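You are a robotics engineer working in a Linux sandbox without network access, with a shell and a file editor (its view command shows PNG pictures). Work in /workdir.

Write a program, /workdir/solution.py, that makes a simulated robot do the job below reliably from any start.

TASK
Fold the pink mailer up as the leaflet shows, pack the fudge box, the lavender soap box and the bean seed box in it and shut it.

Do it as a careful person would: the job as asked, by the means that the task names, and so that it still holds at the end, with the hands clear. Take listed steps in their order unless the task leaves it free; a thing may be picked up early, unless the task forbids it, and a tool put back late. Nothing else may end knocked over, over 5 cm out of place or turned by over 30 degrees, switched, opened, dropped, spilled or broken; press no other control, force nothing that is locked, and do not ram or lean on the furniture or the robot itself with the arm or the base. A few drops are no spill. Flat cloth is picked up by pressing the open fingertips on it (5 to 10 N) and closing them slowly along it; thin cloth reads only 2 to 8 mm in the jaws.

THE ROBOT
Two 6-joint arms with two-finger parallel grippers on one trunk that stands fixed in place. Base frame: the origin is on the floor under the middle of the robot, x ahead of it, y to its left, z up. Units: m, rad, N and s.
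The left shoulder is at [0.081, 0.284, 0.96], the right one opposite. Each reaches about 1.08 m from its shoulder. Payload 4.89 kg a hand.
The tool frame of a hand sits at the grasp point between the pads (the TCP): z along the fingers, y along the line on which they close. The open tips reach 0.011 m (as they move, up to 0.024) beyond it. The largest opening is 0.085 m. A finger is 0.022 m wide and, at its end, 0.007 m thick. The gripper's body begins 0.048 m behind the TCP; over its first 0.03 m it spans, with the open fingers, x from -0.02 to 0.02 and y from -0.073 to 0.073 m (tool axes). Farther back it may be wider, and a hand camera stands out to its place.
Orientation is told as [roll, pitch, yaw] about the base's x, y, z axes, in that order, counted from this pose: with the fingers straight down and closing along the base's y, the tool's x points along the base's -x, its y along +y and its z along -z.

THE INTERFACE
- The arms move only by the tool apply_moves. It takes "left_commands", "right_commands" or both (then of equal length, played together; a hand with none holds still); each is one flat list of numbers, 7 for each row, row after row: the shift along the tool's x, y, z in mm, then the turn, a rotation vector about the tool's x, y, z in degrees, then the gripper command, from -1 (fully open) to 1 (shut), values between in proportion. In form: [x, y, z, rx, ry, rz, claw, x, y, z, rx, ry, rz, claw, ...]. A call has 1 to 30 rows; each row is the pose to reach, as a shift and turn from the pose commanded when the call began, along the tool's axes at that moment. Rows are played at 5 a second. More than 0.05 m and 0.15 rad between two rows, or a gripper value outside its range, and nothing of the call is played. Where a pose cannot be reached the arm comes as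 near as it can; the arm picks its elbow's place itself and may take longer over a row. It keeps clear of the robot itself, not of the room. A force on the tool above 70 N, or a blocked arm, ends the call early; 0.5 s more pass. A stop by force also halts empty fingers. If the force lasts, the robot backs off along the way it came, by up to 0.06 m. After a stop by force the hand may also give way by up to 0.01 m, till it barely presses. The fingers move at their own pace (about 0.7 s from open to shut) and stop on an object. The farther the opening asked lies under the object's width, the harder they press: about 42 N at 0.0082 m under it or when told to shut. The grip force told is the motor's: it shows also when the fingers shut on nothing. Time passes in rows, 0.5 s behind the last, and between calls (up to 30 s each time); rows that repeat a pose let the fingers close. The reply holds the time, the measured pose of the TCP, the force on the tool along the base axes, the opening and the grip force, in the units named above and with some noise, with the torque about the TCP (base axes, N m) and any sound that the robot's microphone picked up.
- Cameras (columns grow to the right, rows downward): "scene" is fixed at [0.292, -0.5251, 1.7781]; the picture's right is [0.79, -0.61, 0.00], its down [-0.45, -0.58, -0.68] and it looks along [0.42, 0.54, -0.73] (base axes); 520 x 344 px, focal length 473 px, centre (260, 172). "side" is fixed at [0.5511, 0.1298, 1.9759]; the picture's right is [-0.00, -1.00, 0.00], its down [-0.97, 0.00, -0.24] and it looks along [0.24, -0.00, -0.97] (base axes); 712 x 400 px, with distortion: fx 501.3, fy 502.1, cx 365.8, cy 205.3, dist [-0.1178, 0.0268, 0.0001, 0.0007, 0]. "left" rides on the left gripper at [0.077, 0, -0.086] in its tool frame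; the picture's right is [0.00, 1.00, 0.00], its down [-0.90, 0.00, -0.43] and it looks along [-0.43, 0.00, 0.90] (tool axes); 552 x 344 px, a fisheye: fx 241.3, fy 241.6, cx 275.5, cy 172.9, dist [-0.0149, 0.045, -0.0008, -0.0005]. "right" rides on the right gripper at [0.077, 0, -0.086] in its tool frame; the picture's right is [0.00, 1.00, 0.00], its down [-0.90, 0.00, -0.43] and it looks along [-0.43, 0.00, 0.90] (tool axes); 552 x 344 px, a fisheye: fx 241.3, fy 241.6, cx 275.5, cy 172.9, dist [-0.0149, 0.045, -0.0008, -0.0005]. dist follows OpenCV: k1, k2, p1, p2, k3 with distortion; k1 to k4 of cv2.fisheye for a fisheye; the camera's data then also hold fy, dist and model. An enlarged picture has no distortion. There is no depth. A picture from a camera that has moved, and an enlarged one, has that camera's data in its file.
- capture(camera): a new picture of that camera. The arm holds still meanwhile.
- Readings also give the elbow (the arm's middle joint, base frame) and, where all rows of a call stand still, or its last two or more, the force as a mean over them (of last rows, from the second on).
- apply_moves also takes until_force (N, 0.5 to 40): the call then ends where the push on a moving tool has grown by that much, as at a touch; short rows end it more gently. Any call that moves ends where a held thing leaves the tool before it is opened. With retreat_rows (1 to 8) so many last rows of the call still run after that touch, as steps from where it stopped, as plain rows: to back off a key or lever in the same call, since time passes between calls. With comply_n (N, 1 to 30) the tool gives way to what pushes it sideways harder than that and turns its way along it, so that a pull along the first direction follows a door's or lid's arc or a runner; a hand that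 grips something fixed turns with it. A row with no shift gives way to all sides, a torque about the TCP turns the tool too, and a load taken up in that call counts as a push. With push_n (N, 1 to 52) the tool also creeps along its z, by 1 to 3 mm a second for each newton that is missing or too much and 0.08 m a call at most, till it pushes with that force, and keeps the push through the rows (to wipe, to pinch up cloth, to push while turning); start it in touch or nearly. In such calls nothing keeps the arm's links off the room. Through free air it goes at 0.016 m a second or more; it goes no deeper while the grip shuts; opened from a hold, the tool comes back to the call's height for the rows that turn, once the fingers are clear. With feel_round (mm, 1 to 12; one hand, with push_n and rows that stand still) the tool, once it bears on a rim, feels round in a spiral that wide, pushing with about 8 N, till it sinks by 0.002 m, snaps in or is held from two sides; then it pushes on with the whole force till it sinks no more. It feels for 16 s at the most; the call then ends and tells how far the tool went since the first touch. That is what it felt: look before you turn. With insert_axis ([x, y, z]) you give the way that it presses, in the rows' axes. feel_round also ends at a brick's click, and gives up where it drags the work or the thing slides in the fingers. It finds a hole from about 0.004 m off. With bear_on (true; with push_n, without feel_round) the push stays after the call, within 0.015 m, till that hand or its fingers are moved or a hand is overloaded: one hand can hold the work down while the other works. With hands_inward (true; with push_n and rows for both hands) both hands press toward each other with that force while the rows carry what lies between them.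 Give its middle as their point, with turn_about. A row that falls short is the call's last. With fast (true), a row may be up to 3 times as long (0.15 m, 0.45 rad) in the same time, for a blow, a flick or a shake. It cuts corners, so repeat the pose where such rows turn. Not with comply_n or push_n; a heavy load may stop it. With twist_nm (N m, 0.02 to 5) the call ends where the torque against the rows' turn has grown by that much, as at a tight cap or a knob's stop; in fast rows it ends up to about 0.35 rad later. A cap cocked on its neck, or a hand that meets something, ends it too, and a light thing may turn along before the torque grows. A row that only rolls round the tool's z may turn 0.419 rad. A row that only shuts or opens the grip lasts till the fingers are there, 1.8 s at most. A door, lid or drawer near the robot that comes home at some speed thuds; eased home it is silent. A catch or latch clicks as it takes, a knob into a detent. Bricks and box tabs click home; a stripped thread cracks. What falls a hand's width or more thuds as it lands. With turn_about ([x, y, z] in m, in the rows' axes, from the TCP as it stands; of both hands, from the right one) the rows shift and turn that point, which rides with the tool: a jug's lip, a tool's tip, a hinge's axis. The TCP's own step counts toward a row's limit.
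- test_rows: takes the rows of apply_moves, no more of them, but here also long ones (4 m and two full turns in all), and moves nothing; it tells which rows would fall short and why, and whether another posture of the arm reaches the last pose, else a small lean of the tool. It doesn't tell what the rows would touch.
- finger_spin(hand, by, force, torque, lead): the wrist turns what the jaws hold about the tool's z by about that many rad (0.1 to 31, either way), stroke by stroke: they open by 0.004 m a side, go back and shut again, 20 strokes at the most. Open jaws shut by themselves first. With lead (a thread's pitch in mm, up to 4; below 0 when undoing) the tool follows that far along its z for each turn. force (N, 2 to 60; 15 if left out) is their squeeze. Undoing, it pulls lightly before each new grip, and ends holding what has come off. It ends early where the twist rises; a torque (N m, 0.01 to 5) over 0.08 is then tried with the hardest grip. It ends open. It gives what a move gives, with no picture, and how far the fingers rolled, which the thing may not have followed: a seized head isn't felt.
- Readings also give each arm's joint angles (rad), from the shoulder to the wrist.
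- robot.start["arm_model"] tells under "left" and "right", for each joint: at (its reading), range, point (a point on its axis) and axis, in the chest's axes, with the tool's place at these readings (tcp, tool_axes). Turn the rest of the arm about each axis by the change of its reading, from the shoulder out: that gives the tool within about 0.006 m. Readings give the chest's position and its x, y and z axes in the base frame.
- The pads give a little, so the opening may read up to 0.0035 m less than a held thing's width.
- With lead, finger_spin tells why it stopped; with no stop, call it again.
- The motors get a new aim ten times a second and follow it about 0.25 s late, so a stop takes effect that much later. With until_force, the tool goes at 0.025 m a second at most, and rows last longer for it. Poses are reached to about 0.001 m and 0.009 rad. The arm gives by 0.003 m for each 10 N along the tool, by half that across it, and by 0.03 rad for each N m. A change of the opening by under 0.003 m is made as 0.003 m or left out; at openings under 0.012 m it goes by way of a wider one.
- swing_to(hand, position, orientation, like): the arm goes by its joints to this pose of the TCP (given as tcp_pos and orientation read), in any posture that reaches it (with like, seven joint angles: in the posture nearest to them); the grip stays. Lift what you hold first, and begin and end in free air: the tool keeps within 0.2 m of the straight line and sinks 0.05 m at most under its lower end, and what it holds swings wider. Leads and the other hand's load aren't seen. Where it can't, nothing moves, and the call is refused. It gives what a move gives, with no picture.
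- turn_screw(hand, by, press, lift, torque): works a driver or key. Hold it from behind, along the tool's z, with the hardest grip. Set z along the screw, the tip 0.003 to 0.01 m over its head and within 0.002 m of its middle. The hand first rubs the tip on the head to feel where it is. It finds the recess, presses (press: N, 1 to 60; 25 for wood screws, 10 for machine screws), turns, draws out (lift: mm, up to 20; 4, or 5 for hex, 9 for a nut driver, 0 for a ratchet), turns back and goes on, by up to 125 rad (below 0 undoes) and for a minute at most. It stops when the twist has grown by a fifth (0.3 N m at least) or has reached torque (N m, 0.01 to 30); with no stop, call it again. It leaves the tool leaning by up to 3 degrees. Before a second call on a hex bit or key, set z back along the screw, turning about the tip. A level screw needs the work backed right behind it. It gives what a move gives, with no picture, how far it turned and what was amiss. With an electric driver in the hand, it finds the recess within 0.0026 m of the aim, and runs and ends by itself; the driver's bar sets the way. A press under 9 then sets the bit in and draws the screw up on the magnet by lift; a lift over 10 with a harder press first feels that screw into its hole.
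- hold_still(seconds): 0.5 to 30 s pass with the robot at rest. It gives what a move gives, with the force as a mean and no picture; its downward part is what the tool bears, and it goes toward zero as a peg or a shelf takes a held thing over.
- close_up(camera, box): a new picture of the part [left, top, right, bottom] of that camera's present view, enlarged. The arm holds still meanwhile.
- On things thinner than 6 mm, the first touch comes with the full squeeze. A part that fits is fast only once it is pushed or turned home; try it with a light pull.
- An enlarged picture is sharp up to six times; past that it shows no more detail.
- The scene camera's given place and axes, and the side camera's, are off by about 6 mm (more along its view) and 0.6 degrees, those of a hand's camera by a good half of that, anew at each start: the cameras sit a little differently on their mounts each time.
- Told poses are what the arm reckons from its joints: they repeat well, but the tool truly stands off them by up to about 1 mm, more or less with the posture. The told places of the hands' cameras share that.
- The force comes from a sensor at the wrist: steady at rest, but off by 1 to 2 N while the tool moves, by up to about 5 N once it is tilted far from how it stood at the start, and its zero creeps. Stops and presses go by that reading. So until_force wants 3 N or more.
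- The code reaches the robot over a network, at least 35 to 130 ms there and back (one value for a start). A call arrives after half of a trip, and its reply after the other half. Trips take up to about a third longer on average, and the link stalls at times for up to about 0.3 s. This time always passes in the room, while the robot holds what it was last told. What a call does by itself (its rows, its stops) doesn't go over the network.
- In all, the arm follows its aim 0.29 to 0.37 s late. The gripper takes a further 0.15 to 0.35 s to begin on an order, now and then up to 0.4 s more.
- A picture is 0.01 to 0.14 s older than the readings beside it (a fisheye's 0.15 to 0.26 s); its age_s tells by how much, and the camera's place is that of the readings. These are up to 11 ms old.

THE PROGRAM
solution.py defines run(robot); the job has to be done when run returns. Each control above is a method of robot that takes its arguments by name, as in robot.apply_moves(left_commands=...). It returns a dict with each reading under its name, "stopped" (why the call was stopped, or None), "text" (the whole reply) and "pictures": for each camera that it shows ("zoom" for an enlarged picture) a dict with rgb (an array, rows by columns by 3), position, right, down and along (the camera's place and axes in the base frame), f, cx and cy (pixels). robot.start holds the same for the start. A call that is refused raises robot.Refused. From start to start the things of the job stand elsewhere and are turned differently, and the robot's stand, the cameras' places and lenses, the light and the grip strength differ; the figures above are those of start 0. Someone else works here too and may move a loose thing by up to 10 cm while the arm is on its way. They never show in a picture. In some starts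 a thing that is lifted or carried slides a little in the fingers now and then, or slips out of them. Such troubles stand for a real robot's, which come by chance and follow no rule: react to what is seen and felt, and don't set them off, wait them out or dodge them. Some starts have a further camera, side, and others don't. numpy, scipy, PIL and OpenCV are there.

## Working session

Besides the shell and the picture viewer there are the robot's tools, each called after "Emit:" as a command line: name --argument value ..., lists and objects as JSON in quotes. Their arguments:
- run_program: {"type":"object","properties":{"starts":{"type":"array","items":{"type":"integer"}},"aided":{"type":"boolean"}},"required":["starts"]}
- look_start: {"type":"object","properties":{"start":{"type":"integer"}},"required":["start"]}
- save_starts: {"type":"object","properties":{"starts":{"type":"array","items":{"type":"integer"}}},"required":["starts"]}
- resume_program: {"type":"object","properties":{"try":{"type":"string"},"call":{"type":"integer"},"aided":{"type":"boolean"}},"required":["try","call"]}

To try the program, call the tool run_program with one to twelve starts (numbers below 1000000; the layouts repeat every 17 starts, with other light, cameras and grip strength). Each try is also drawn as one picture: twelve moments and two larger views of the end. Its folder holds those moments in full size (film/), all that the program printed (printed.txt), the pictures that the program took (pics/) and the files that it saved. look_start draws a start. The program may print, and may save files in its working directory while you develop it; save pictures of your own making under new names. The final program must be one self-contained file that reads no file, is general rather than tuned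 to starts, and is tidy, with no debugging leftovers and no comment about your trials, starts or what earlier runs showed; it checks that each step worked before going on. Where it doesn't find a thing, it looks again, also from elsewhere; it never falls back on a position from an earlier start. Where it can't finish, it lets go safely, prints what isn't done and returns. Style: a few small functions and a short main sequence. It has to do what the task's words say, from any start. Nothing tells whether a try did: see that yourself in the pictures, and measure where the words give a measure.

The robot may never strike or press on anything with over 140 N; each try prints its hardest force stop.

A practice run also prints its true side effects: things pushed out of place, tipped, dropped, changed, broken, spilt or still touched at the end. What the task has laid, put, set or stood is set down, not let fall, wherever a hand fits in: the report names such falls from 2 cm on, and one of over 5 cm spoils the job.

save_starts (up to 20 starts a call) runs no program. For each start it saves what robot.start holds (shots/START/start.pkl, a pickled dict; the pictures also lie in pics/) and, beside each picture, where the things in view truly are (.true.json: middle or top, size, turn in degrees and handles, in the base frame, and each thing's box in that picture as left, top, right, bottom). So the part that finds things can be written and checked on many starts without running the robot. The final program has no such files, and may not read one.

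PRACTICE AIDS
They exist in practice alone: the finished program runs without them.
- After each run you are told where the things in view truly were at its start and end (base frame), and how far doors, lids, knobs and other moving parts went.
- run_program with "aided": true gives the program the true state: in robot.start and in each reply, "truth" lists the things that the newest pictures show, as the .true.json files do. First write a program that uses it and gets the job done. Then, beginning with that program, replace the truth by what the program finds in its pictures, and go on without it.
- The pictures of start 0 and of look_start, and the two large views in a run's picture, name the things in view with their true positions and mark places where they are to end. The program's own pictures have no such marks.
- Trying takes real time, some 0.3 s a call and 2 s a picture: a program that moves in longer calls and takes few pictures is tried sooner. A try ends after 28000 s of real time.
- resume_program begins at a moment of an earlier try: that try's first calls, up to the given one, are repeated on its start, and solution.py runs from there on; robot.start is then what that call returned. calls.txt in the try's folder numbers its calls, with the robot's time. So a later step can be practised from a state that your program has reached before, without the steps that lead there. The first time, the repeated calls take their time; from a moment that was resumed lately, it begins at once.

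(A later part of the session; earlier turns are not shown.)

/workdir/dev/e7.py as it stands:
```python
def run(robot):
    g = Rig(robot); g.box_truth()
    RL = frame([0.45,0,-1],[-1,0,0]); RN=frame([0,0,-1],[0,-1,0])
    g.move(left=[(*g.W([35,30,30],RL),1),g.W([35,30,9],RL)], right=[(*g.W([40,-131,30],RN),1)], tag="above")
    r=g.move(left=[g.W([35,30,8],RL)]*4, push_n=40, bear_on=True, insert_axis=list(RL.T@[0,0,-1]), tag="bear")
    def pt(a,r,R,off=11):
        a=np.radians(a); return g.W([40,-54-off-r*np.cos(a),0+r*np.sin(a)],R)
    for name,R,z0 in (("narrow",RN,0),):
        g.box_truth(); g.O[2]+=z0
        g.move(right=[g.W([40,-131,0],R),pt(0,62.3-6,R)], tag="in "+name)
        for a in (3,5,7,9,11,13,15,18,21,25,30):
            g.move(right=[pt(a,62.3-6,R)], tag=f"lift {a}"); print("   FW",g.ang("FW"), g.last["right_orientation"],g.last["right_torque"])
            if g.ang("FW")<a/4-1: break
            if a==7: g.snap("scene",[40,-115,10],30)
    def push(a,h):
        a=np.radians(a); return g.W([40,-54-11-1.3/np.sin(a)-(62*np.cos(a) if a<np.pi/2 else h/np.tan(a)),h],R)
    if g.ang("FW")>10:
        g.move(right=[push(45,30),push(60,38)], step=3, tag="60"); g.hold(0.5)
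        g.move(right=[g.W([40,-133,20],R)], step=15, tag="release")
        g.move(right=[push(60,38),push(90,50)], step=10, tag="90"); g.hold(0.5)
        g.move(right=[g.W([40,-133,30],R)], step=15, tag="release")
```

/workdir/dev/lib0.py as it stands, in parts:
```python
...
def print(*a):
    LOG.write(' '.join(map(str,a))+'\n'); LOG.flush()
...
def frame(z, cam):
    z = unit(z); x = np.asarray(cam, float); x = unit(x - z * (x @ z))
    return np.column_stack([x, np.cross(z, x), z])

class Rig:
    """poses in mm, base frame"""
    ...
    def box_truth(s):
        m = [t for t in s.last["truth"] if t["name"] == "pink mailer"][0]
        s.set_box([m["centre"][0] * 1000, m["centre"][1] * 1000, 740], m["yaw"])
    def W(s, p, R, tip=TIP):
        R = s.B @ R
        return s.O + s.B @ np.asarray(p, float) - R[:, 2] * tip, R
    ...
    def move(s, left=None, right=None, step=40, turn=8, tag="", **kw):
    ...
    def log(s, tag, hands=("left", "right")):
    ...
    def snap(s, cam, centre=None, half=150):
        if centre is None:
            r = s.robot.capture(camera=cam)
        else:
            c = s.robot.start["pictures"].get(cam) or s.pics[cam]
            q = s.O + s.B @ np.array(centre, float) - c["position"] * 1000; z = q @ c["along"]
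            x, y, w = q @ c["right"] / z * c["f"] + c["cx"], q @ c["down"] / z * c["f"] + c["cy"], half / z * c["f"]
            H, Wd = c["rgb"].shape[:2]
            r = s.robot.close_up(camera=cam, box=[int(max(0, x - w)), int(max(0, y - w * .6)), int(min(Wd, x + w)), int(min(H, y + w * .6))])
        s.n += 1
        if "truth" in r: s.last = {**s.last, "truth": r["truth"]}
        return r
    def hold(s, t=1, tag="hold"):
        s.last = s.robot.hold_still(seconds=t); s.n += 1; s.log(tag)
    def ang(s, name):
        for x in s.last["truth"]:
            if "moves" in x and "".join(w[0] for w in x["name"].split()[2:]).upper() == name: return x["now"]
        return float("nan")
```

Emit:
run_program --starts '[10]' --aided true

```text
start 10: the program ran to its end; ended at 8 s after 5 calls; force stops 1, the hardest at 70 N; side effects: gift mailer is still touched; picture: runs/009_start10/film.png
truly, at the start (base frame, m): pink mailer middle [0.731, 0.028, 0.741], turned -87.0 degrees; fudge box middle [0.695, 0.374, 0.749], turned 166.0 degrees; pink mailer inside top [0.735, 0.028, 0.743], turned -87.0 degrees; lavender soap box middle [0.653, -0.233, 0.749], turned 126.0 degrees; bean seed box middle [0.785, -0.421, 0.749], turned -78.0 degrees; pink mailer left inner wall middle [0.721, 0.227, 0.741], turned to 0.0 degrees (shut 90.0, open 0.0); pink mailer left front ear middle [0.641, 0.142, 0.741], turned to -0.0 degrees (shut 90.0, open 0.0); pink mailer left wall top middle [0.722, 0.192, 0.741], turned to 0.0 degrees (shut 90.0, open 0.0); pink mailer left outer wall middle [0.724, 0.158, 0.741], turned to -0.0 degrees (shut 90.0, open 0.0); pink mailer left back ear middle [0.809, 0.151, 0.741], turned to 0.0 degrees (shut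 90.0, open 0.0); pink mailer front wall middle [0.646, 0.023, 0.741], turned to 0.0 degrees (shut 90.0, open 0.0); pink mailer right inner wall middle [0.742, -0.171, 0.741], turned to 0.0 degrees (shut 90.0, open 0.0); pink mailer right front ear middle [0.654, -0.095, 0.741], turned to -0.0 degrees (shut 90.0, open 0.0); pink mailer right wall top middle [0.74, -0.137, 0.741], turned to 0.0 degrees (shut 90.0, open 0.0); pink mailer right outer wall middle [0.738, -0.102, 0.741], turned to -0.0 degrees (shut 90.0, open 0.0); pink mailer back wall middle [0.817, 0.032, 0.741], turned to -0.0 degrees (shut 90.0, open 0.0)
truly, at the end (base frame, m): pink mailer middle [0.736, 0.028, 0.741], turned -87.0 degrees; fudge box middle [0.695, 0.374, 0.749], turned 166.0 degrees; pink mailer inside top [0.74, 0.028, 0.743], turned -87.0 degrees; lavender soap box middle [0.653, -0.233, 0.749], turned 126.0 degrees; bean seed box middle [0.785, -0.421, 0.749], turned -78.0 degrees; pink mailer front wall middle [0.651, 0.023, 0.742], turned to 0.1 degrees (shut 90.0, open 0.0); pink mailer back wall middle [0.822, 0.033, 0.741], turned to 0.0 degrees (shut 90.0, open 0.0); pink mailer right front ear middle [0.659, -0.096, 0.742], turned to 0.0 degrees (shut 90.0, open 0.0); pink mailer right outer wall middle [0.744, -0.102, 0.742], turned to 0.4 degrees (shut 90.0, open 0.0); pink mailer right back ear middle [0.827, -0.086, 0.742], turned to 0.0 degrees (shut 90.0, open 0.0); pink mailer right wall top middle [0.746, -0.137, 0.742], turned to -0.0 degrees (shut 90.0, open 0.0); pink mailer lid middle [0.905, 0.038, 0.741], turned to -0.0 degrees (shut 90.0, open 0.0); pink mailer left back ear middle [0.813, 0.151, 0.742], turned to 0.0 degrees (shut 90.0, open 0.0);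 pink mailer left outer wall middle [0.728, 0.158, 0.742], turned to 0.0 degrees (shut 90.0, open 0.0); pink mailer left front ear middle [0.645, 0.141, 0.742], turned to 0.0 degrees (shut 90.0, open 0.0); pink mailer right lid wing middle [0.912, -0.072, 0.741], turned to 0.0 degrees (shut 90.0, open 0.0)
truly, parts that move: pink mailer left inner wall turns from 90 (shut) to 0 (open) degrees: 0 at the start, 0 to 0 on the way, 0 at the end; pink mailer left front ear turns from 90 (shut) to 0 (open) degrees: -0 at the start, -0 to -0 on the way, 0 at the end; pink mailer left wall top turns from 90 (shut) to 0 (open) degrees: 0 at the start, 0 to 0 on the way, 0 at the end; pink mailer left outer wall turns from 90 (shut) to 0 (open) degrees: -0 at the start, -0 to -0 on the way, 0 at the end; pink mailer left back ear turns from 90 (shut) to 0 (open) degrees: 0 at the start, 0 to 0 on the way, 0 at the end; pink mailer front wall turns from 90 (shut) to 0 (open) degrees: 0 at the start, 0 to 0.1 on the way, 0.1 at the end; pink mailer right inner wall turns from 90 (shut) to 0 (open) degrees: 0 at the start, 0 to 0 on the way, 0 at the end; pink mailer right front ear turns from 90 (shut) to 0 (open) degrees: -0 at the start, -0 to -0 on the way, 0 at the end
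```

```bash
/workdir/dev/last 200;  /workdir/dev/mont - 3 1.5
```

```text
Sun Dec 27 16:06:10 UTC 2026
runs/009_start10
#1 above t=3/6 | l [35.  30.4  8.8] e[-0.   0.4 -0.2] F[-0.9 -0.9  0.4] op0.0 | r [  39.7 -131.2   30. ] e[-0.4 -0.2  0. ] F[ 0.   0.  -0.1] op0.0 | box[0. 0. 1.] yaw-87.0 tilt0 
#2 bear t=5/10 | l [34.7 30.5  7.8] e[0. 0. 0.] F[ -4.5 -12.3  39.4] op0.0 | box[0. 0. 1.] yaw-87.0 tilt0 
#3 in narrow t=6/13 | r [  40.2 -125.5    0.7] e[0. 0. 0.] F[0.3 0.8 1.3] op0.0 STOP row 2 (left hand): the force on the tool passed its limit at 70 N (th | box[0.2 3.  1. ] yaw-87.0 tilt0 ROW=1
#4 lift 3 t=7/16 | r [  40.3 -122.6    2.1] e[ 0.2 -1.3 -0.8] F[ 0.1 -2.9  0.3] op0.0 | box[0.3 5.  1. ] yaw-87.0 tilt0 
   FW 0.1 [-0.002, 0.005, 0.051] [-0.01, 0.04, 0.01]
#5 lift 5 t=8/20 | r [  39.7 -121.3    4. ] e[-0.3 -0.2 -0.9] F[-0.1 -0.4  0.2] op0.0 | box[0.3 5.  1. ] yaw-87.0 tilt0 
   FW 0.1 [0.0, 0.002, 0.05] [-0.03, -0.04, 0.0]Traceback (most recent call last):
  File "/workdir/dev/mont", line 14, in <module>
    H=max(i.shape[0] for i in ims); W=max(i.shape[1] for i in ims)
ValueError: max() iterable argument is empty
```

View /workdir/my/m.png

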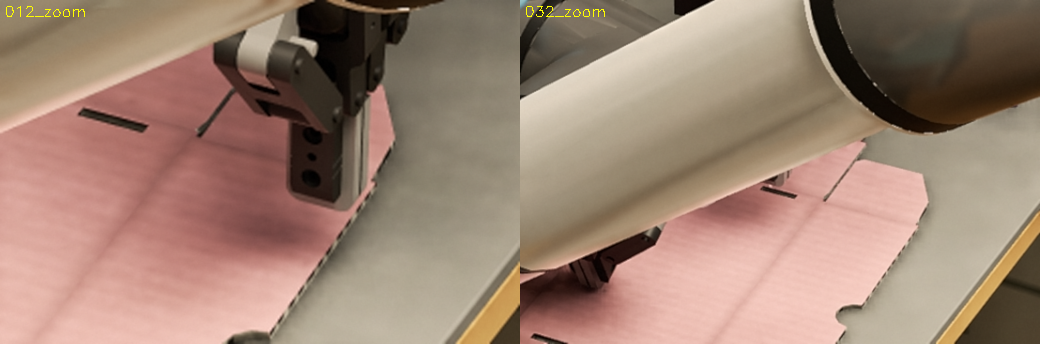

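```bash
cd /workdir/dev; sed -i 's/^    r=g.move(left=\[g.W(\[35,30,8\],RL)\]\*4.*$/    g.move(left=[g.W([35,30,0],RL)], step=3, tag="press")/' e7.py; sed -i 's/tag="in "+name)/tag="in "+name); g.log("both")/; s/^    def push(a,h):/    g.log("both")\n    def push(a,h):/' e7.py; ./mk lib0.py e7.py
```

```text
(no output)
```

Emit:
run_program --starts '[10]' --aided true

```text
start 10: the program ran to its end; ended at 17 s after 15 calls; force stops 0; side effects: gift mailer is still touched; picture: runs/010_start10/film.png
truly, at the start (base frame, m): pink mailer middle [0.731, 0.028, 0.741], turned -87.0 degrees; fudge box middle [0.695, 0.374, 0.749], turned 166.0 degrees; pink mailer inside top [0.735, 0.028, 0.743], turned -87.0 degrees; lavender soap box middle [0.653, -0.233, 0.749], turned 126.0 degrees; bean seed box middle [0.785, -0.421, 0.749], turned -78.0 degrees; pink mailer left inner wall middle [0.721, 0.227, 0.741], turned to 0.0 degrees (shut 90.0, open 0.0); pink mailer left front ear middle [0.641, 0.142, 0.741], turned to -0.0 degrees (shut 90.0, open 0.0); pink mailer left wall top middle [0.722, 0.192, 0.741], turned to 0.0 degrees (shut 90.0, open 0.0); pink mailer left outer wall middle [0.724, 0.158, 0.741], turned to -0.0 degrees (shut 90.0, open 0.0); pink mailer left back ear middle [0.809, 0.151, 0.741], turned to 0.0 degrees (shut 90.0, open 0.0); pink mailer front wall middle [0.646, 0.023, 0.741], turned to 0.0 degrees (shut 90.0, open 0.0); pink mailer right inner wall middle [0.742, -0.171, 0.741], turned to 0.0 degrees (shut 90.0, open 0.0); pink mailer right front ear middle [0.654, -0.095, 0.741], turned to -0.0 degrees (shut 90.0, open 0.0); pink mailer right wall top middle [0.74, -0.137, 0.741], turned to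 0.0 degrees (shut 90.0, open 0.0); pink mailer right outer wall middle [0.738, -0.102, 0.741], turned to -0.0 degrees (shut 90.0, open 0.0); pink mailer back wall middle [0.817, 0.032, 0.741], turned to -0.0 degrees (shut 90.0, open 0.0)
truly, at the end (base frame, m): pink mailer middle [0.737, 0.028, 0.741], turned -86.0 degrees; fudge box middle [0.695, 0.374, 0.749], turned 166.0 degrees; pink mailer inside top [0.741, 0.028, 0.743], turned -86.0 degrees; lavender soap box middle [0.653, -0.233, 0.749], turned 126.0 degrees; bean seed box middle [0.785, -0.421, 0.749], turned -78.0 degrees; pink mailer back wall middle [0.822, 0.033, 0.741], turned to 0.0 degrees (shut 90.0, open 0.0); pink mailer front wall middle [0.652, 0.022, 0.743], turned to 1.9 degrees (shut 90.0, open 0.0); pink mailer right front ear middle [0.66, -0.096, 0.743], turned to 0.0 degrees (shut 90.0, open 0.0); pink mailer right outer wall middle [0.745, -0.102, 0.742], turned to 0.1 degrees (shut 90.0, open 0.0); pink mailer right back ear middle [0.828, -0.085, 0.742], turned to 0.1 degrees (shut 90.0, open 0.0); pink mailer right wall top middle [0.747, -0.137, 0.742], turned to -0.0 degrees (shut 90.0, open 0.0); pink mailer lid middle [0.906, 0.039, 0.742], turned to 0.1 degrees (shut 90.0, open 0.0); pink mailer left back ear middle [0.813, 0.152, 0.742], turned to 0.0 degrees (shut 90.0, open 0.0); pink mailer left outer wall middle [0.729, 0.158, 0.742], turned to 0.1 degrees (shut 90.0, open 0.0); pink mailer left front ear middle [0.645, 0.141, 0.742], turned to 0.0 degrees (shut 90.0, open 0.0); pink mailer right lid wing middle [0.913, -0.071, 0.742], turned to 0.0 degrees (shut 90.0, open 0.0)
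truly, parts that move: pink mailer left inner wall turns from 90 (shut) to 0 (open) degrees: 0 at the start, 0 to 0 on the way, 0 at the end; pink mailer left front ear turns from 90 (shut) to 0 (open) degrees: -0 at the start, -0 to -0 on the way, 0 at the end; pink mailer left wall top turns from 90 (shut) to 0 (open) degrees: 0 at the start, 0 to 0 on the way, 0 at the end; pink mailer left outer wall turns from 90 (shut) to 0 (open) degrees: -0 at the start, -0 to 0.1 on the way, 0.1 at the end; pink mailer left back ear turns from 90 (shut) to 0 (open) degrees: 0 at the start, 0 to 0 on the way, 0 at the end; pink mailer front wall turns from 90 (shut) to 0 (open) degrees: 0 at the start, 0 to 14.9 on the way, 1.9 at the end; pink mailer right inner wall turns from 90 (shut) to 0 (open) degrees: 0 at the start, 0 to 0 on the way, 0 at the end; pink mailer right front ear turns from 90 (shut) to 0 (open) degrees: -0 at the start, -0 to -0 on the way, 0 at the end
```

```bash
/workdir/dev/last 200;  /workdir/dev/mont - 3 1.5
```

```text
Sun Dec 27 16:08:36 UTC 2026
runs/010_start10
#1 above t=4/7 | l [34.8 29.9  9.1] e[-0.3 -0.2  0.1] F[-0.9 -1.   0.6] op0.0 | r [  39.7 -131.2   30. ] e[-0.4 -0.2  0. ] F[-0.  -0.2 -0.2] op0.0 | box[0. 0. 1.] yaw-87.0 tilt0 
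#2 press t=5/10 | l [34.9 30.3  8. ] e[-0.2  0.2  7.9] F[-1.8 -4.5 16.2] op0.0 | box[0.1 1.  1. ] yaw-87.0 tilt0 
#3 in narrow t=6/15 | r [  39.6 -124.8    0.2] e[-0.5 -3.2  0.2] F[ 0.3 -8.1  2.8] op0.0 | box[0.2 3.  1. ] yaw-87.0 tilt0 
#3 both t=6/15 | l [34.5 31.5  7.9] e[-0.5  2.3  7.9] F[-1.9  1.6 14.5] op0.0 | r [  39.6 -124.8    0.2] e[-0.5 -3.2  0.2] F[ 0.3 -8.1  2.8] op0.0 | box[0.2 3.  1. ] yaw-87.0 tilt0 
#4 lift 3 t=7/20 | r [  40.1 -124.5    0.9] e[ 0.1 -3.  -2. ] F[ 0.8 -8.1 -0.5] op0.0 | box[0.2 3.  1. ] yaw-87.0 tilt0 
   FW 0.5 [-0.002, 0.011, 0.051] [-0.02, 0.13, 0.02]
#5 lift 5 t=8/23 | r [  40.  -124.3    2.8] e[-0.  -3.  -2.1] F[ 0.7 -7.5 -0.9] op0.0 | box[0.2 3.  1. ] yaw-87.0 tilt0 FW=2
   FW 2.1 [-0.002, 0.011, 0.051] [-0.06, 0.2, 0.01]
#6 lift 7 t=9/27 | r [  40.  -124.3    4.9] e[-0.  -3.2 -2. ] F[ 1.  -7.1 -0.9] op0.0 | box[0.2 3.  1. ] yaw-87.0 tilt0 FW=4
   FW 4.0 [-0.002, 0.011, 0.051] [0.02, 0.21, 0.0]
#8 lift 9 t=10/30 | r [  40.2 -124.3    6.9] e[ 0.2 -3.5 -1.9] F[ 0.5 -6.8 -1.7] op0.0 | box[0.2 3.  1. ] yaw-87.0 tilt0 FW=6
   FW 5.7 [-0.002, 0.011, 0.051] [-0.03, 0.17, 0.0]
#9 lift 11 t=11/32 | r [  40.  -123.8    8.3] e[-0.  -3.3 -2.4] F[ 0.6 -6.3 -1.9] op0.0 | box[0.2 3.  1. ] yaw-87.0 tilt0 FW=7
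   FW 7.3 [-0.002, 0.011, 0.051] [-0.01, 0.16, 0.0]
#10 lift 13 t=12/35 | r [  39.9 -123.7   10.1] e[-0.1 -3.6 -2.6] F[ 0.9 -6.  -2.1] op0.0 | box[0.2 3.  2. ] yaw-87.0 tilt0 FW=9
   FW 8.7 [-0.002, 0.011, 0.051] [0.03, 0.23, 0.01]
#11 lift 15 t=13/38 | r [  40.2 -123.3   12. ] e[ 0.1 -3.6 -2.6] F[-0.2 -8.1 -1.9] op0.0 | box[0.2 4.  2. ] yaw-87.0 tilt0 FW=10
   FW 10.2 [-0.002, 0.012, 0.05] [0.03, 0.18, 0.02]
#12 lift 18 t=14/41 | r [  39.9 -122.4   14.8] e[-0.1 -3.6 -2.6] F[ 1.7 -9.2 -2.5] op0.0 | box[0.2 4.  2. ] yaw-87.0 tilt1 FW=12
   FW 11.6 [-0.003, 0.012, 0.05] [-0.01, 0.21, -0.01]
#13 lift 21 t=15/43 | r [  40.1 -121.7   17.5] e[ 0.  -3.8 -2.7] F[ 0.1 -9.6 -2.5] op0.0 | box[0.2 4.  2. ] yaw-87.0 tilt1 FW=13 BW=1
   FW 12.9 [-0.002, 0.014, 0.051] [-0.11, 0.3, 0.0]
#14 lift 25 t=16/46 | r [  40.2 -121.    21.1] e[ 0.1 -4.5 -2.7] F[  1.1 -11.   -2.1] op0.0 | box[0.2 4.  3. ] yaw-87.0 tilt2 FW=15 BW=2
   FW 14.9 [-0.003, 0.016, 0.051] [-0.02, 0.28, -0.01]
#15 lift 30 t=17/49 | r [  39.9 -114.    28.1] e[-0.1 -0.2 -0. ] F[-0.2 -0.3 -0.4] op0.0 | box[0.3 5.  1. ] yaw-86.0 tilt0 FW=2
   FW 1.9 [-0.002, 0.002, 0.05] [-0.05, -0.04, 0.03]
#15 both t=17/49 | l [34.5 33.   8.1] e[-0.6  3.7  8. ] F[-1.1  5.  14. ] op0.0 | r [  39.9 -114.    28.1] e[-0.1 -0.2 -0. ] F[-0.2 -0.3 -0.4] op0.0 | box[0.3 5.  1. ] yaw-86.0 tilt0 FW=2
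008_zoom.png (516, 780, 3)
```

```bash
cd /workdir/dev; cat > e8.py <<'E'
def run(robot):
    g = Rig(robot); g.box_truth()
    RL = frame([0.25,-0.3,-1],[-1,0,0]); RN=frame([0,0,-1],[0,-1,0])
    g.move(left=[(*g.W([30,-20,30],RL),1),g.W([30,-20,9],RL)], right=[(*g.W([35,-131,30],RN),1)], tag="above")
    g.move(left=[g.W([30,-20,-6],RL)], step=3, tag="press")
    def pt(a,over,R=RN,off=11):
        a=np.radians(a); return g.W([35,-54-off-(62.3-over)*np.cos(a),0+62.3*np.sin(a)+over*0.25*(a>0)],R)
    def push(a,h,R=RN):
        a=np.radians(a); return g.W([35,-54-11-1.3/np.sin(a)-(62*np.cos(a) if a<np.pi/2 else h/np.tan(a)),h],R)
    g.box_truth()
    g.move(right=[g.W([35,-131,0],RN),pt(0,8)], tag="in "); g.log("both")
    for a,over in ((6,9),(12,11),(16,13),(20,14),(24,14),(28,14),(33,14),(40,14)):
        g.move(right=[pt(a,over)], step=3, tag=f"lift {a}")
        if g.ang("FW")<a/2-1: break
    g.log("both")
    g.move(right=[g.W([35,-140,25],RN)], step=15, tag="release")
    a0=g.ang("FW"); print(a0)
    if a0<3: return
    g.box_truth()
    g.move(right=[g.W([35,-135,0.5],RN)])
    z0=62*np.sin(np.radians(a0))
    def pt2(a,over):
        a=np.radians(a); return g.W([35,-54-11-(62.3*np.cos(a)-over),62.3*np.sin(a)-z0+0.5],RN)
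    g.move(right=[pt2(a0,6)],tag="in2")
    for a in (15,20,25,30,35,40,50):
        if a>a0:
            g.move(right=[pt2(a,11)], step=3, tag=f"lift {a}")
            if g.ang("FW")<a/2-1: return
    g.move(right=[push(65,40)], step=3, tag="65"); g.move(right=[push(80,45)], step=3, tag="80")
    g.move(right=[push(95,48)], step=3, tag="95")
    g.move(right=[push(80,45)], step=3, tag="80"); g.move(right=[push(65,40)], step=3, tag="65")
    g.move(right=[g.W([35,-133,20],RN)], step=15, tag="release"); g.hold(2)
E
./mk lib0.py e8.py
```

```text
(no output)
```

Emit:
run_program --starts '[10]' --aided true

```text
start 10: the program ran to its end; ended at 10 s after 6 calls; force stops 0; side effects: gift mailer is still touched; picture: runs/011_start10/film.png
truly, at the start (base frame, m): pink mailer middle [0.731, 0.028, 0.741], turned -87.0 degrees; fudge box middle [0.695, 0.374, 0.749], turned 166.0 degrees; pink mailer inside top [0.735, 0.028, 0.743], turned -87.0 degrees; lavender soap box middle [0.653, -0.233, 0.749], turned 126.0 degrees; bean seed box middle [0.785, -0.421, 0.749], turned -78.0 degrees; pink mailer left inner wall middle [0.721, 0.227, 0.741], turned to 0.0 degrees (shut 90.0, open 0.0); pink mailer left front ear middle [0.641, 0.142, 0.741], turned to -0.0 degrees (shut 90.0, open 0.0); pink mailer left wall top middle [0.722, 0.192, 0.741], turned to 0.0 degrees (shut 90.0, open 0.0); pink mailer left outer wall middle [0.724, 0.158, 0.741], turned to -0.0 degrees (shut 90.0, open 0.0); pink mailer left back ear middle [0.809, 0.151, 0.741], turned to 0.0 degrees (shut 90.0, open 0.0); pink mailer front wall middle [0.646, 0.023, 0.741], turned to 0.0 degrees (shut 90.0, open 0.0); pink mailer right inner wall middle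 [0.742, -0.171, 0.741], turned to 0.0 degrees (shut 90.0, open 0.0); pink mailer right front ear middle [0.654, -0.095, 0.741], turned to -0.0 degrees (shut 90.0, open 0.0); pink mailer right wall top middle [0.74, -0.137, 0.741], turned to 0.0 degrees (shut 90.0, open 0.0); pink mailer right outer wall middle [0.738, -0.102, 0.741], turned to -0.0 degrees (shut 90.0, open 0.0); pink mailer back wall middle [0.817, 0.032, 0.741], turned to -0.0 degrees (shut 90.0, open 0.0)
truly, at the end (base frame, m): pink mailer middle [0.737, 0.028, 0.741], turned -86.0 degrees; fudge box middle [0.695, 0.374, 0.749], turned 166.0 degrees; pink mailer inside top [0.741, 0.028, 0.743], turned -86.0 degrees; lavender soap box middle [0.653, -0.233, 0.749], turned 126.0 degrees; bean seed box middle [0.785, -0.421, 0.749], turned -78.0 degrees; pink mailer front wall middle [0.652, 0.023, 0.741], turned to 0.0 degrees (shut 90.0, open 0.0); pink mailer back wall middle [0.823, 0.034, 0.742], turned to 0.0 degrees (shut 90.0, open 0.0); pink mailer right outer wall middle [0.745, -0.102, 0.742], turned to 0.2 degrees (shut 90.0, open 0.0); pink mailer right front ear middle [0.661, -0.096, 0.742], turned to 0.0 degrees (shut 90.0, open 0.0); pink mailer right back ear middle [0.829, -0.085, 0.742], turned to 0.1 degrees (shut 90.0, open 0.0); pink mailer right wall top middle [0.748, -0.136, 0.742], turned to -0.0 degrees (shut 90.0, open 0.0); pink mailer left outer wall middle [0.729, 0.158, 0.742], turned to 0.3 degrees (shut 90.0, open 0.0); pink mailer left front ear middle [0.646, 0.141, 0.742], turned to 0.0 degrees (shut 90.0, open 0.0); pink mailer left back ear middle [0.814, 0.152, 0.742], turned to 0.0 degrees (shut 90.0, open 0.0); pink mailer right inner wall middle [0.75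, -0.171, 0.742], turned to -0.0 degrees (shut 90.0, open 0.0); pink mailer lid middle [0.906, 0.039, 0.742], turned to -0.0 degrees (shut 90.0, open 0.0)
truly, parts that move: pink mailer left inner wall turns from 90 (shut) to 0 (open) degrees: 0 at the start, 0 to 0 on the way, 0 at the end; pink mailer left front ear turns from 90 (shut) to 0 (open) degrees: -0 at the start, -0 to -0 on the way, 0 at the end; pink mailer left wall top turns from 90 (shut) to 0 (open) degrees: 0 at the start, 0 to 0 on the way, 0 at the end; pink mailer left outer wall turns from 90 (shut) to 0 (open) degrees: -0 at the start, -0 to 0.3 on the way, 0.3 at the end; pink mailer left back ear turns from 90 (shut) to 0 (open) degrees: 0 at the start, 0 to 0 on the way, 0 at the end; pink mailer front wall turns from 90 (shut) to 0 (open) degrees: 0 at the start, 0 to 5.5 on the way, 0 at the end; pink mailer right inner wall turns from 90 (shut) to 0 (open) degrees: 0 at the start, 0 to 0 on the way, -0 at the end; pink mailer right front ear turns from 90 (shut) to 0 (open) degrees: -0 at the start, -0 to -0 on the way, 0 at the end
```

```bash
/workdir/dev/last 200
```

```text
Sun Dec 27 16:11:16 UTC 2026
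runs/011_start10
#1 above t=3/4 | l [ 30.  -20.1   8.9] e[ 0.  -0.  -0.2] F[-0.1 -0.1  1.6] op0.0 | r [  34.5 -131.3   29.8] e[-0.4 -0.3 -0.2] F[0.1 0.2 0.2] op0.0 | box[0. 0. 1.] yaw-87.0 tilt0 
#2 press t=5/7 | l [ 29.6 -19.9   6.1] e[-0.4  0.2 12. ] F[-2.4 -7.3 26.5] op0.0 | box[0. 0. 1.] yaw-87.0 tilt0 
#3 in  t=6/12 | r [  34.9 -123.9    0.6] e[-0.1 -4.3  0.6] F[  0.9 -11.7   2.7] op0.0 | box[0.2 4.  1. ] yaw-87.0 tilt0 
#3 both t=6/12 | l [ 29.7 -16.8   5.9] e[-0.3  3.  11.9] F[-2.5  0.5 23.7] op0.0 | r [  34.9 -123.9    0.6] e[-0.1 -4.3  0.6] F[  0.9 -11.7   2.7] op0.0 | box[0.2 4.  1. ] yaw-87.0 tilt0 
#4 lift 6 t=8/18 | r [  35.  -122.6    6.7] e[-0.1 -4.3 -2.1] F[  1.5 -11.7  -1.2] op0.0 | box[0.3 5.  1. ] yaw-87.0 tilt0 FW=6
#5 lift 12 t=9/22 | r [  35.  -115.5   15.7] e[-0.1 -0.3 -0. ] F[-0.5 -0.2 -0.2] op0.0 | box[0.3 6.  1. ] yaw-86.0 tilt0 
#5 both t=9/22 | l [ 29.8 -15.2   6.1] e[-0.2  4.5 12.1] F[-1.   4.  23.8] op0.0 | r [  35.  -115.5   15.7] e[-0.1 -0.3 -0. ] F[-0.5 -0.2 -0.2] op0.0 | box[0.3 6.  1. ] yaw-86.0 tilt0 
#6 release t=10/25 | r [  34.6 -140.4   25.6] e[-0.4 -0.4  0.6] F[0.  0.7 0.1] op0.0 | box[0.3 6.  1. ] yaw-86.0 tilt0 
0.0
```

```bash
cd /workdir/dev; cat > cam.py <<'E'
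import numpy as np, cv2
def project(c, P):
    q = np.asarray(P, float) - c["position"]; z = q @ c["along"]
    z = np.where(z > 1e-6, z, np.nan) if c.get("model") != "fisheye" else z
    a, b = q @ c["right"], q @ c["down"]
    if c.get("model") == "fisheye":
        r = np.hypot(a, b) + 1e-12; t = np.arctan2(r, z); k = c["dist"]
        td = t * (1 + k[0]*t**2 + k[1]*t**4 + k[2]*t**6 + k[3]*t**8)
        x, y = a / r * td, b / r * td
    else:
        x, y = a / z, b / z
        if c.get("model") == "radial":
            k1, k2, p1, p2, k3 = c["dist"]; r2 = x*x + y*y; g = 1 + k1*r2 + k2*r2**2 + k3*r2**3
            x, y = x*g + 2*p1*x*y + p2*(r2 + 2*x*x), y*g + p1*(r2 + 2*y*y) + 2*p2*x*y
    return np.stack([x * c["f"] + c["cx"], y * c.get("fy", c["f"]) + c["cy"]], -1)
def ortho(c, xs, ys, z):
    X, Y = np.meshgrid(xs, ys, indexing="ij")
    uv = np.nan_to_num(project(c, np.stack([X, Y, np.full_like(X, z)], -1)), nan=-9).astype("f4")
    return cv2.remap(c["rgb"], uv[..., 0], uv[..., 1], cv2.INTER_LINEAR)
E
python3 - <<'E'
import pickle,cv2,numpy as np
from cam import *
T=[]
for i in range(17):
    s=pickle.load(open(f'../shots/{i}/start.pkl','rb'))
    o=ortho(s['pictures']['side'],np.arange(1.4,0.4,-0.003),np.arange(0.75,-0.75,-0.003),0.74).copy()
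    for x in (0.6,0.8,1.0,1.2): cv2.line(o,(0,int((1.4-x)/.003)),(12,int((1.4-x)/.003)),(0,255,255),1)
    cv2.line(o,(0,int(.8/.003)),(500,int(.8/.003)),(0,255,255),1); cv2.line(o,(250,0),(250,334),(0,255,255),1)
    cv2.putText(o,str(i),(15,25),0,0.8,(255,255,0),2); T.append(o)
    print(i,np.round(s['left_tcp_pos'],2),np.round(s['right_tcp_pos'],2),np.round(s['pictures']['scene']['position'],2),np.round(s['pictures']['side']['position'],2), s['pictures']['scene']['rgb'].shape, s['pictures']['scene'].get('model'), s['pictures']['left'].get('model'),s['chest position'])
T+= [np.zeros_like(T[0])]*3
cv2.imwrite('../my/m.png',np.vstack([np.hstack(T[r*4:r*4+4]) for r in range(5)])[:,:,::-1])
E
```

```text
0 [0.56 0.36 1.08] [ 0.41 -0.58  0.98] [ 0.29 -0.53  1.78] [0.55 0.13 1.98] (344, 520, 3) None fisheye [-0.0001, -0.0, 0.96]
1 [0.53 0.18 1.02] [ 0.61 -0.31  1.03] [0.13 1.14 1.88] [0.54 0.01 1.76] (344, 520, 3) None fisheye [0.0, -0.0, 0.9599]
2 [0.67 0.35 1.02] [ 0.69 -0.28  0.99] [ 0.32 -0.28  1.62] [0.38 0.36 2.12] (344, 520, 3) None fisheye [-0.0001, 0.0, 0.96]
3 [0.52 0.2  1.04] [ 0.65 -0.25  1.  ] [0.73 0.55 1.63] [ 0.79 -0.06  1.8 ] (344, 520, 3) None fisheye [0.0001, -0.0001, 0.9598]
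4 [0.65 0.32 1.08] [ 0.57 -0.21  1.03] [ 0.54 -0.62  1.53] [ 0.62 -0.04  1.8 ] (344, 520, 3) None fisheye [0.0002, -0.0, 0.9598]
5 [0.54 0.14 1.01] [ 0.57 -0.37  1.04] [0.63 0.56 1.41] [ 0.54 -0.2   1.7 ] (344, 520, 3) None fisheye [-0.0001, 0.0001, 0.96]
6 [0.51 0.24 1.06] [ 0.67 -0.28  1.05] [0.47 0.65 1.45] [ 0.5  -0.05  1.71] (344, 520, 3) None fisheye [-0.0001, -0.0001, 0.9599]
7 [0.61 0.12 1.08] [ 0.49 -0.4   0.99] [0.56 0.99 1.66] [ 0.24 -0.17  2.11] (344, 520, 3) None fisheye [0.0001, 0.0, 0.96]
8 [0.51 0.22 1.02] [ 0.69 -0.41  0.99] [0.53 0.53 1.56] [ 0.67 -0.32  1.74] (344, 520, 3) None fisheye [-0.0, 0.0, 0.96]
9 [0.55 0.13 1.02] [ 0.68 -0.42  1.03] [0.72 0.71 1.38] [0.56 0.15 1.76] (344, 520, 3) None fisheye [-0.0004, -0.0001, 0.9599]
10 [0.62 0.25 1.03] [ 0.58 -0.34  1.03] [0.02 1.25 1.8 ] [ 0.4  -0.1   1.81] (344, 520, 3) None fisheye [-0.0002, 0.0001, 0.96]
11 [0.62 0.24 1.08] [ 0.55 -0.29  0.98] [ 0.53 -0.61  1.41] [ 0.57 -0.07  1.75] (344, 520, 3) None fisheye [0.0001, 0.0001, 0.96]
12 [0.52 0.2  1.04] [ 0.54 -0.35  1.07] [ 0.64 -0.62  1.66] [ 0.59 -0.02  1.83] (344, 520, 3) None fisheye [0.0001, 0.0, 0.96]
13 [0.71 0.3  1.02] [ 0.67 -0.36  1.05] [1.24 0.93 1.73] [ 0.62 -0.09  1.82] (344, 520, 3) None fisheye [0.0, -0.0002, 0.96]
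14 [0.67 0.17 1.01] [ 0.58 -0.4   0.98] [1.06 0.46 1.5 ] [ 0.51 -0.15  1.75] (344, 520, 3) None fisheye [-0.0003, 0.0001, 0.96]
15 [0.57 0.23 0.99] [ 0.69 -0.21  1.  ] [0.49 0.84 1.36] [0.53 0.11 1.8 ] (344, 520, 3) None fisheye [0.0002, 0.0002, 0.96]
16 [0.57 0.23 1.05] [ 0.62 -0.27  1.06] [0.49 0.58 1.46] [ 0.72 -0.23  1.7 ] (344, 520, 3) None fisheye [0.0003, -0.0, 0.9601]
```

View /workdir/my/m.png

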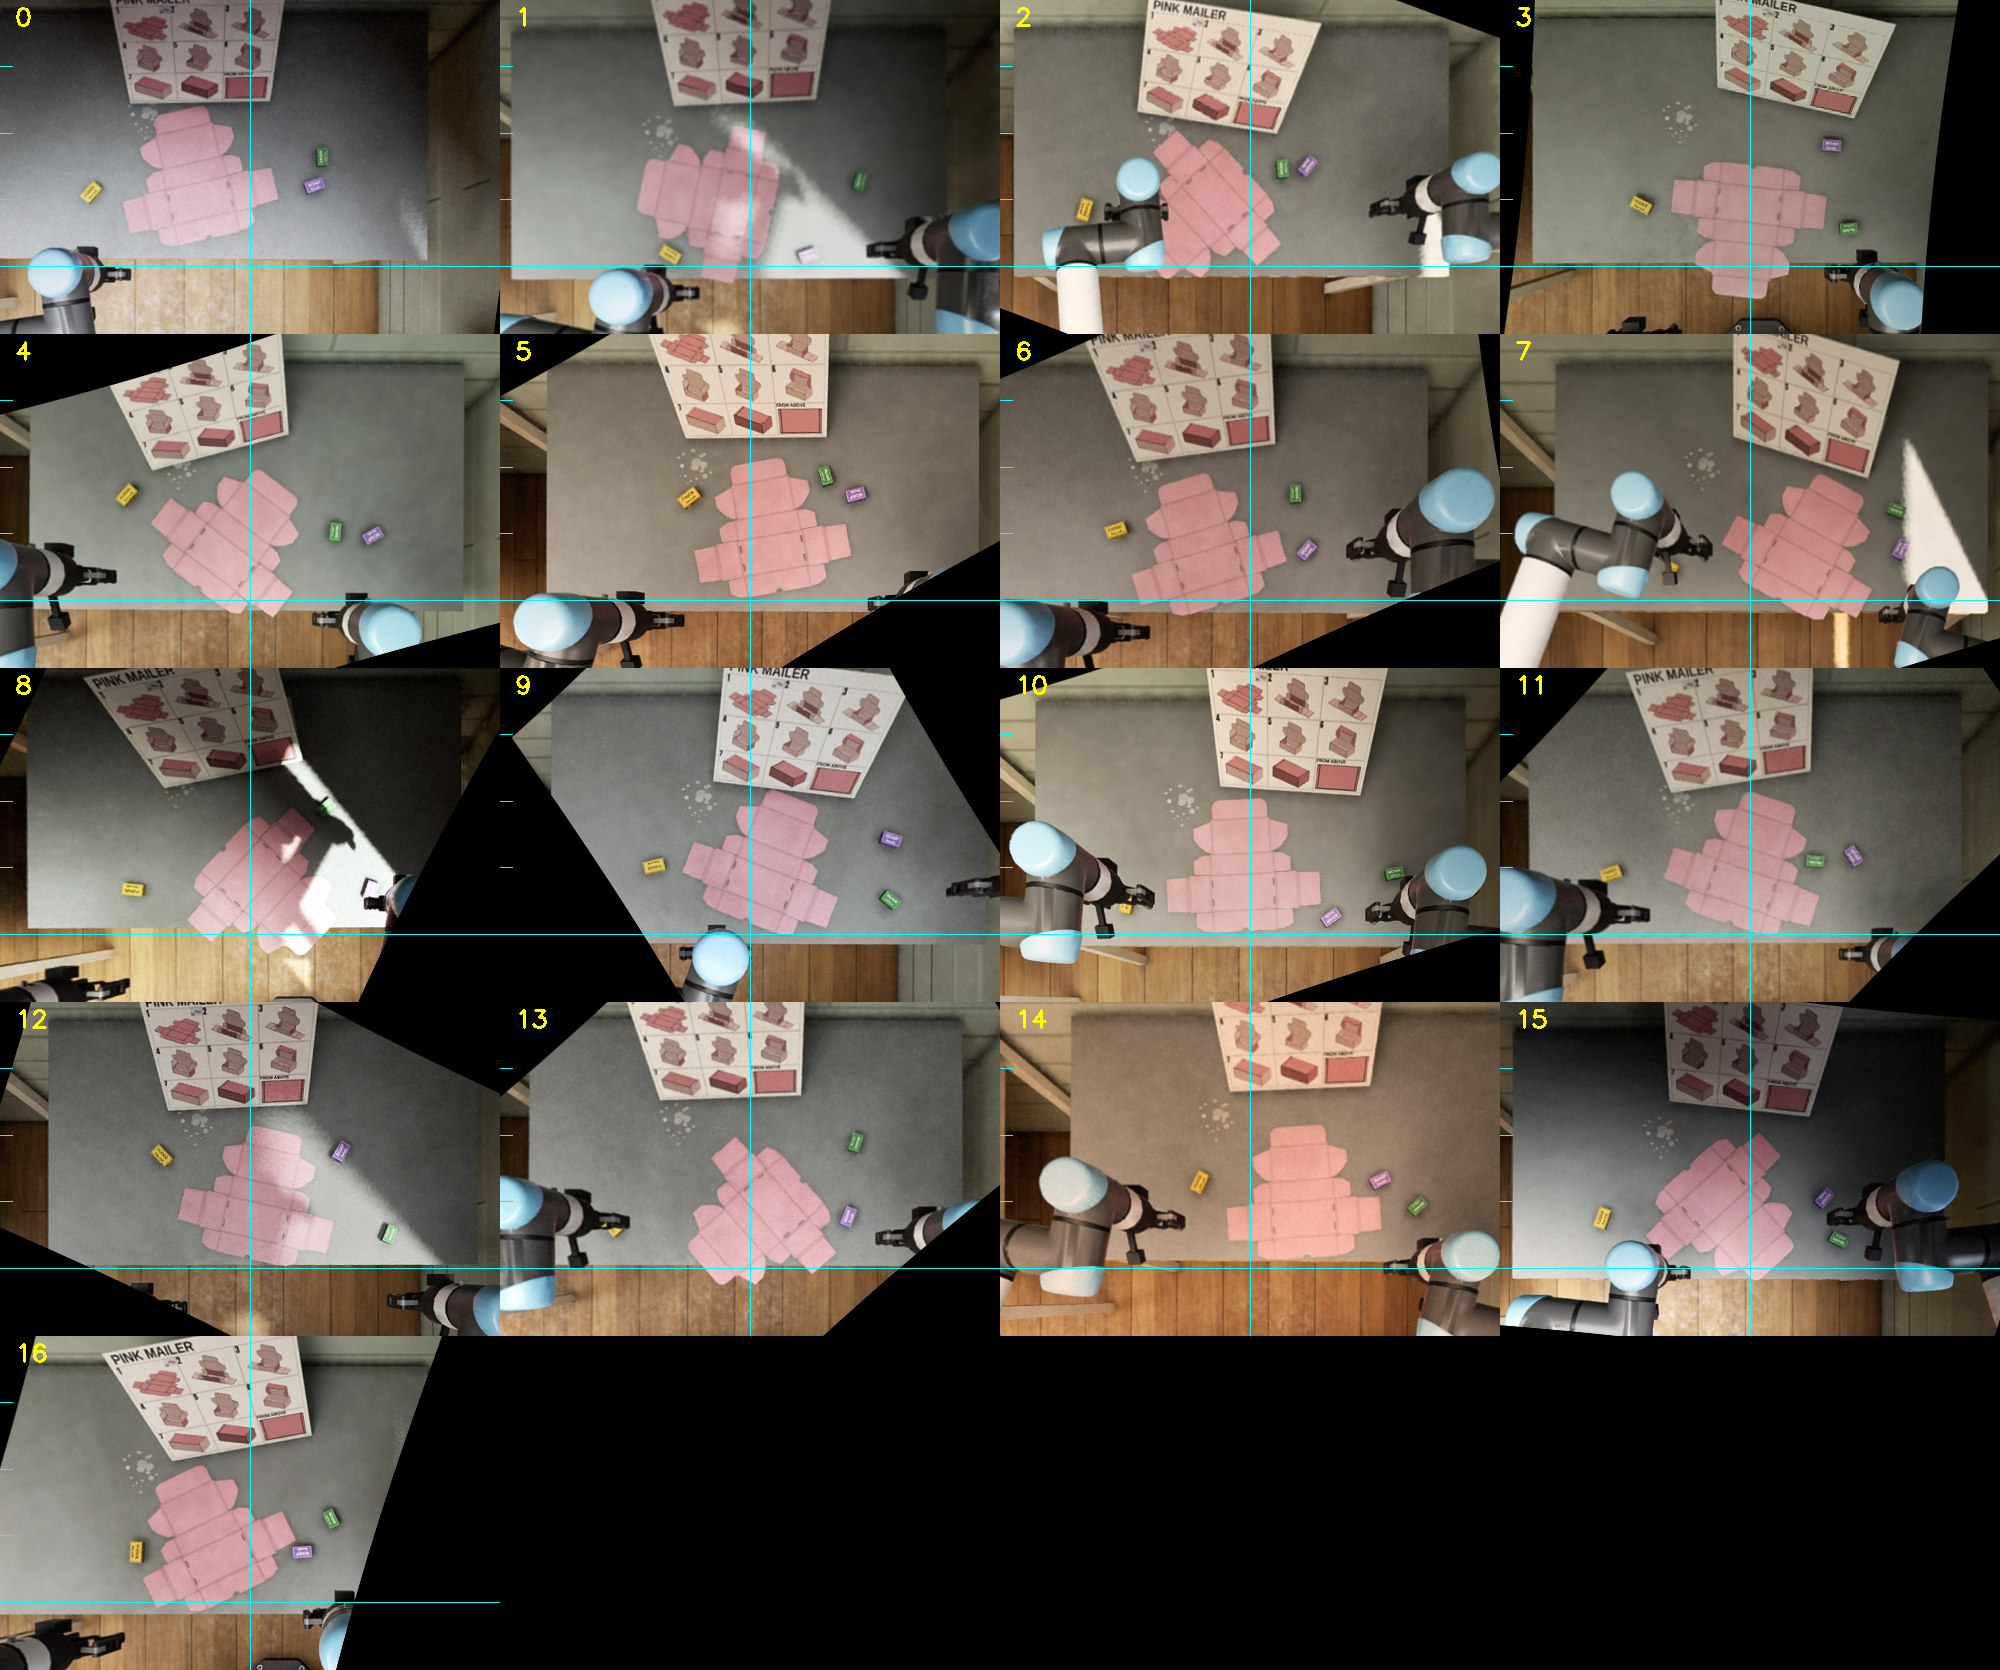

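```bash
cd /workdir/dev; cat > e9.py <<'E'
def run(robot):
    g = Rig(robot); g.box_truth()
    RL = frame([0.35,0,-1],[-1,0,0])
    def RP(phi):
        s,c=np.sin(np.radians(phi)),np.cos(np.radians(phi)); return frame([0,s,-c],[0,c,s])
    def under(a,phi,r=52,u=60):
        R=RP(phi); ar=np.radians(a); rad=np.array([0,-np.cos(ar),np.sin(ar)]); nrm=np.array([0,-np.sin(ar),-np.cos(ar)])
        off=1.4+max(0,(62.3-r)*np.tan(np.radians(90-phi-a))) if a<90-phi else 1.4
        c=np.array([u,-54,1.4])+rad*r+nrm*off
        return g.W(c-11*R[:,0],R)
    g.move(left=[(*g.W([-30,-15,30],RL),1),g.W([-30,-15,8],RL)], right=[(*g.W([60,-240,80],RP(45)),1)], tag="above")
    g.move(left=[g.W([-30,-15,1],RL)], step=3, tag="press")
    g.move(left=[g.W([-30,-115,1],RL)], step=15, tag="drag")
    g.move(left=[g.W([-30,-115,20],RL)], tag="up")
    g.box_truth()
    g.move(left=[g.W([-30,-15,20],RL),g.W([-30,-15,8],RL)], right=[g.W([60,-150,-25],RP(45))])
    g.move(left=[g.W([-30,-15,-5],RL)], right=[under(-8,45)], step=5, tag="press")
    def go(*A,phi=45):
        g.move(right=[under(a,phi) for a in A], step=6, tag=f"to {A[-1]}")
        a=np.radians(g.ang("FW")); F=g.B.T@g.last["right_contact_force"]; print("     Ft %.1f"%-(F@[0,np.sin(a),np.cos(a)]))
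    for a in (10,18,26,34,45): go(a)
    for a in (35,20): go(a)
    go(45,60); go(75,90); go(75); go(60); go(40)
    go(60,80,100,120); go(100); go(80); go(60); g.hold(3)
    g.snap("scene",[0,0,30],200)
    g.move(left=[g.W([-30,-15,20],RL),g.W([-50,35,20],RL),g.W([-50,35,8],RL)])
    g.move(left=[g.W([-50,35,-3],RL)], step=5, tag="press")
    go(80,100,120); go(135,150,phi=30); go(160,170,phi=20); go(150,phi=30); go(130,phi=30); go(110); go(90); go(70); g.hold(5)
E
./mk lib0.py e9.py
```

```text
(no output)
```

Emit:
run_program --starts '[10]' --aided true

```text
start 10: the program ran to its end; ended at 67 s after 35 calls; force stops 0; side effects: gift mailer is still touched; picture: runs/012_start10/film.png
truly, at the start (base frame, m): pink mailer middle [0.731, 0.028, 0.741], turned -87.0 degrees; fudge box middle [0.695, 0.374, 0.749], turned 166.0 degrees; pink mailer inside top [0.735, 0.028, 0.743], turned -87.0 degrees; lavender soap box middle [0.653, -0.233, 0.749], turned 126.0 degrees; bean seed box middle [0.785, -0.421, 0.749], turned -78.0 degrees; pink mailer left inner wall middle [0.721, 0.227, 0.741], turned to 0.0 degrees (shut 90.0, open 0.0); pink mailer left front ear middle [0.641, 0.142, 0.741], turned to -0.0 degrees (shut 90.0, open 0.0); pink mailer left wall top middle [0.722, 0.192, 0.741], turned to 0.0 degrees (shut 90.0, open 0.0); pink mailer left outer wall middle [0.724, 0.158, 0.741], turned to -0.0 degrees (shut 90.0, open 0.0); pink mailer left back ear middle [0.809, 0.151, 0.741], turned to 0.0 degrees (shut 90.0, open 0.0); pink mailer front wall middle [0.646, 0.023, 0.741], turned to 0.0 degrees (shut 90.0, open 0.0); pink mailer right inner wall middle [0.742, -0.171, 0.741], turned to 0.0 degrees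 (shut 90.0, open 0.0); pink mailer right front ear middle [0.654, -0.095, 0.741], turned to -0.0 degrees (shut 90.0, open 0.0); pink mailer right wall top middle [0.74, -0.137, 0.741], turned to 0.0 degrees (shut 90.0, open 0.0); pink mailer right outer wall middle [0.738, -0.102, 0.741], turned to -0.0 degrees (shut 90.0, open 0.0); pink mailer back wall middle [0.817, 0.032, 0.741], turned to -0.0 degrees (shut 90.0, open 0.0)
truly, at the end (base frame, m): pink mailer middle [0.673, 0.024, 0.741], turned -81.0 degrees; fudge box middle [0.695, 0.374, 0.749], turned 166.0 degrees; pink mailer inside top [0.677, 0.024, 0.743], turned -81.0 degrees; lavender soap box middle [0.651, -0.235, 0.749], turned 129.0 degrees; bean seed box middle [0.785, -0.421, 0.749], turned -78.0 degrees; pink mailer back wall middle [0.758, 0.038, 0.741], turned to 0.0 degrees (shut 90.0, open 0.0); pink mailer left back ear middle [0.737, 0.155, 0.742], turned to 0.0 degrees (shut 90.0, open 0.0); pink mailer left outer wall middle [0.652, 0.152, 0.742], turned to 0.0 degrees (shut 90.0, open 0.0); pink mailer right front ear middle [0.61, -0.107, 0.742], turned to 0.1 degrees (shut 90.0, open 0.0); pink mailer front wall middle [0.589, 0.01, 0.742], turned to 0.0 degrees (shut 90.0, open 0.0); pink mailer left wall top middle [0.646, 0.186, 0.742], turned to 0.0 degrees (shut 90.0, open 0.0); pink mailer left front ear middle [0.571, 0.127, 0.742], turned to 0.0 degrees (shut 90.0, open 0.0); pink mailer right outer wall middle [0.695, -0.105, 0.742], turned to 0.0 degrees (shut 90.0, open 0.0); pink mailer left lid wing middle [0.823, 0.16, 0.742], turned to 0.1 degrees (shut 90.0, open 0.0); pink mailer lid middle [0.841, 0.051, 0.742], turned to -0.0 degrees (shut 90.0, open 0.0);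 pink mailer left inner wall middle [0.641, 0.22, 0.742], turned to 0.0 degrees (shut 90.0, open 0.0)
truly, parts that move: pink mailer left inner wall turns from 90 (shut) to 0 (open) degrees: 0 at the start, 0 to 0 on the way, 0 at the end; pink mailer left front ear turns from 90 (shut) to 0 (open) degrees: -0 at the start, -0 to -0 on the way, 0 at the end; pink mailer left wall top turns from 90 (shut) to 0 (open) degrees: 0 at the start, 0 to 0 on the way, 0 at the end; pink mailer left outer wall turns from 90 (shut) to 0 (open) degrees: -0 at the start, -0 to -0 on the way, 0 at the end; pink mailer left back ear turns from 90 (shut) to 0 (open) degrees: 0 at the start, 0 to 0 on the way, 0 at the end; pink mailer front wall turns from 90 (shut) to 0 (open) degrees: 0 at the start, 0 to 0.3 on the way, 0 at the end; pink mailer right inner wall turns from 90 (shut) to 0 (open) degrees: 0 at the start, 0 to 0.1 on the way, 0.1 at the end; pink mailer right front ear turns from 90 (shut) to 0 (open) degrees: -0 at the start, -0 to 0.1 on the way, 0.1 at the end
```

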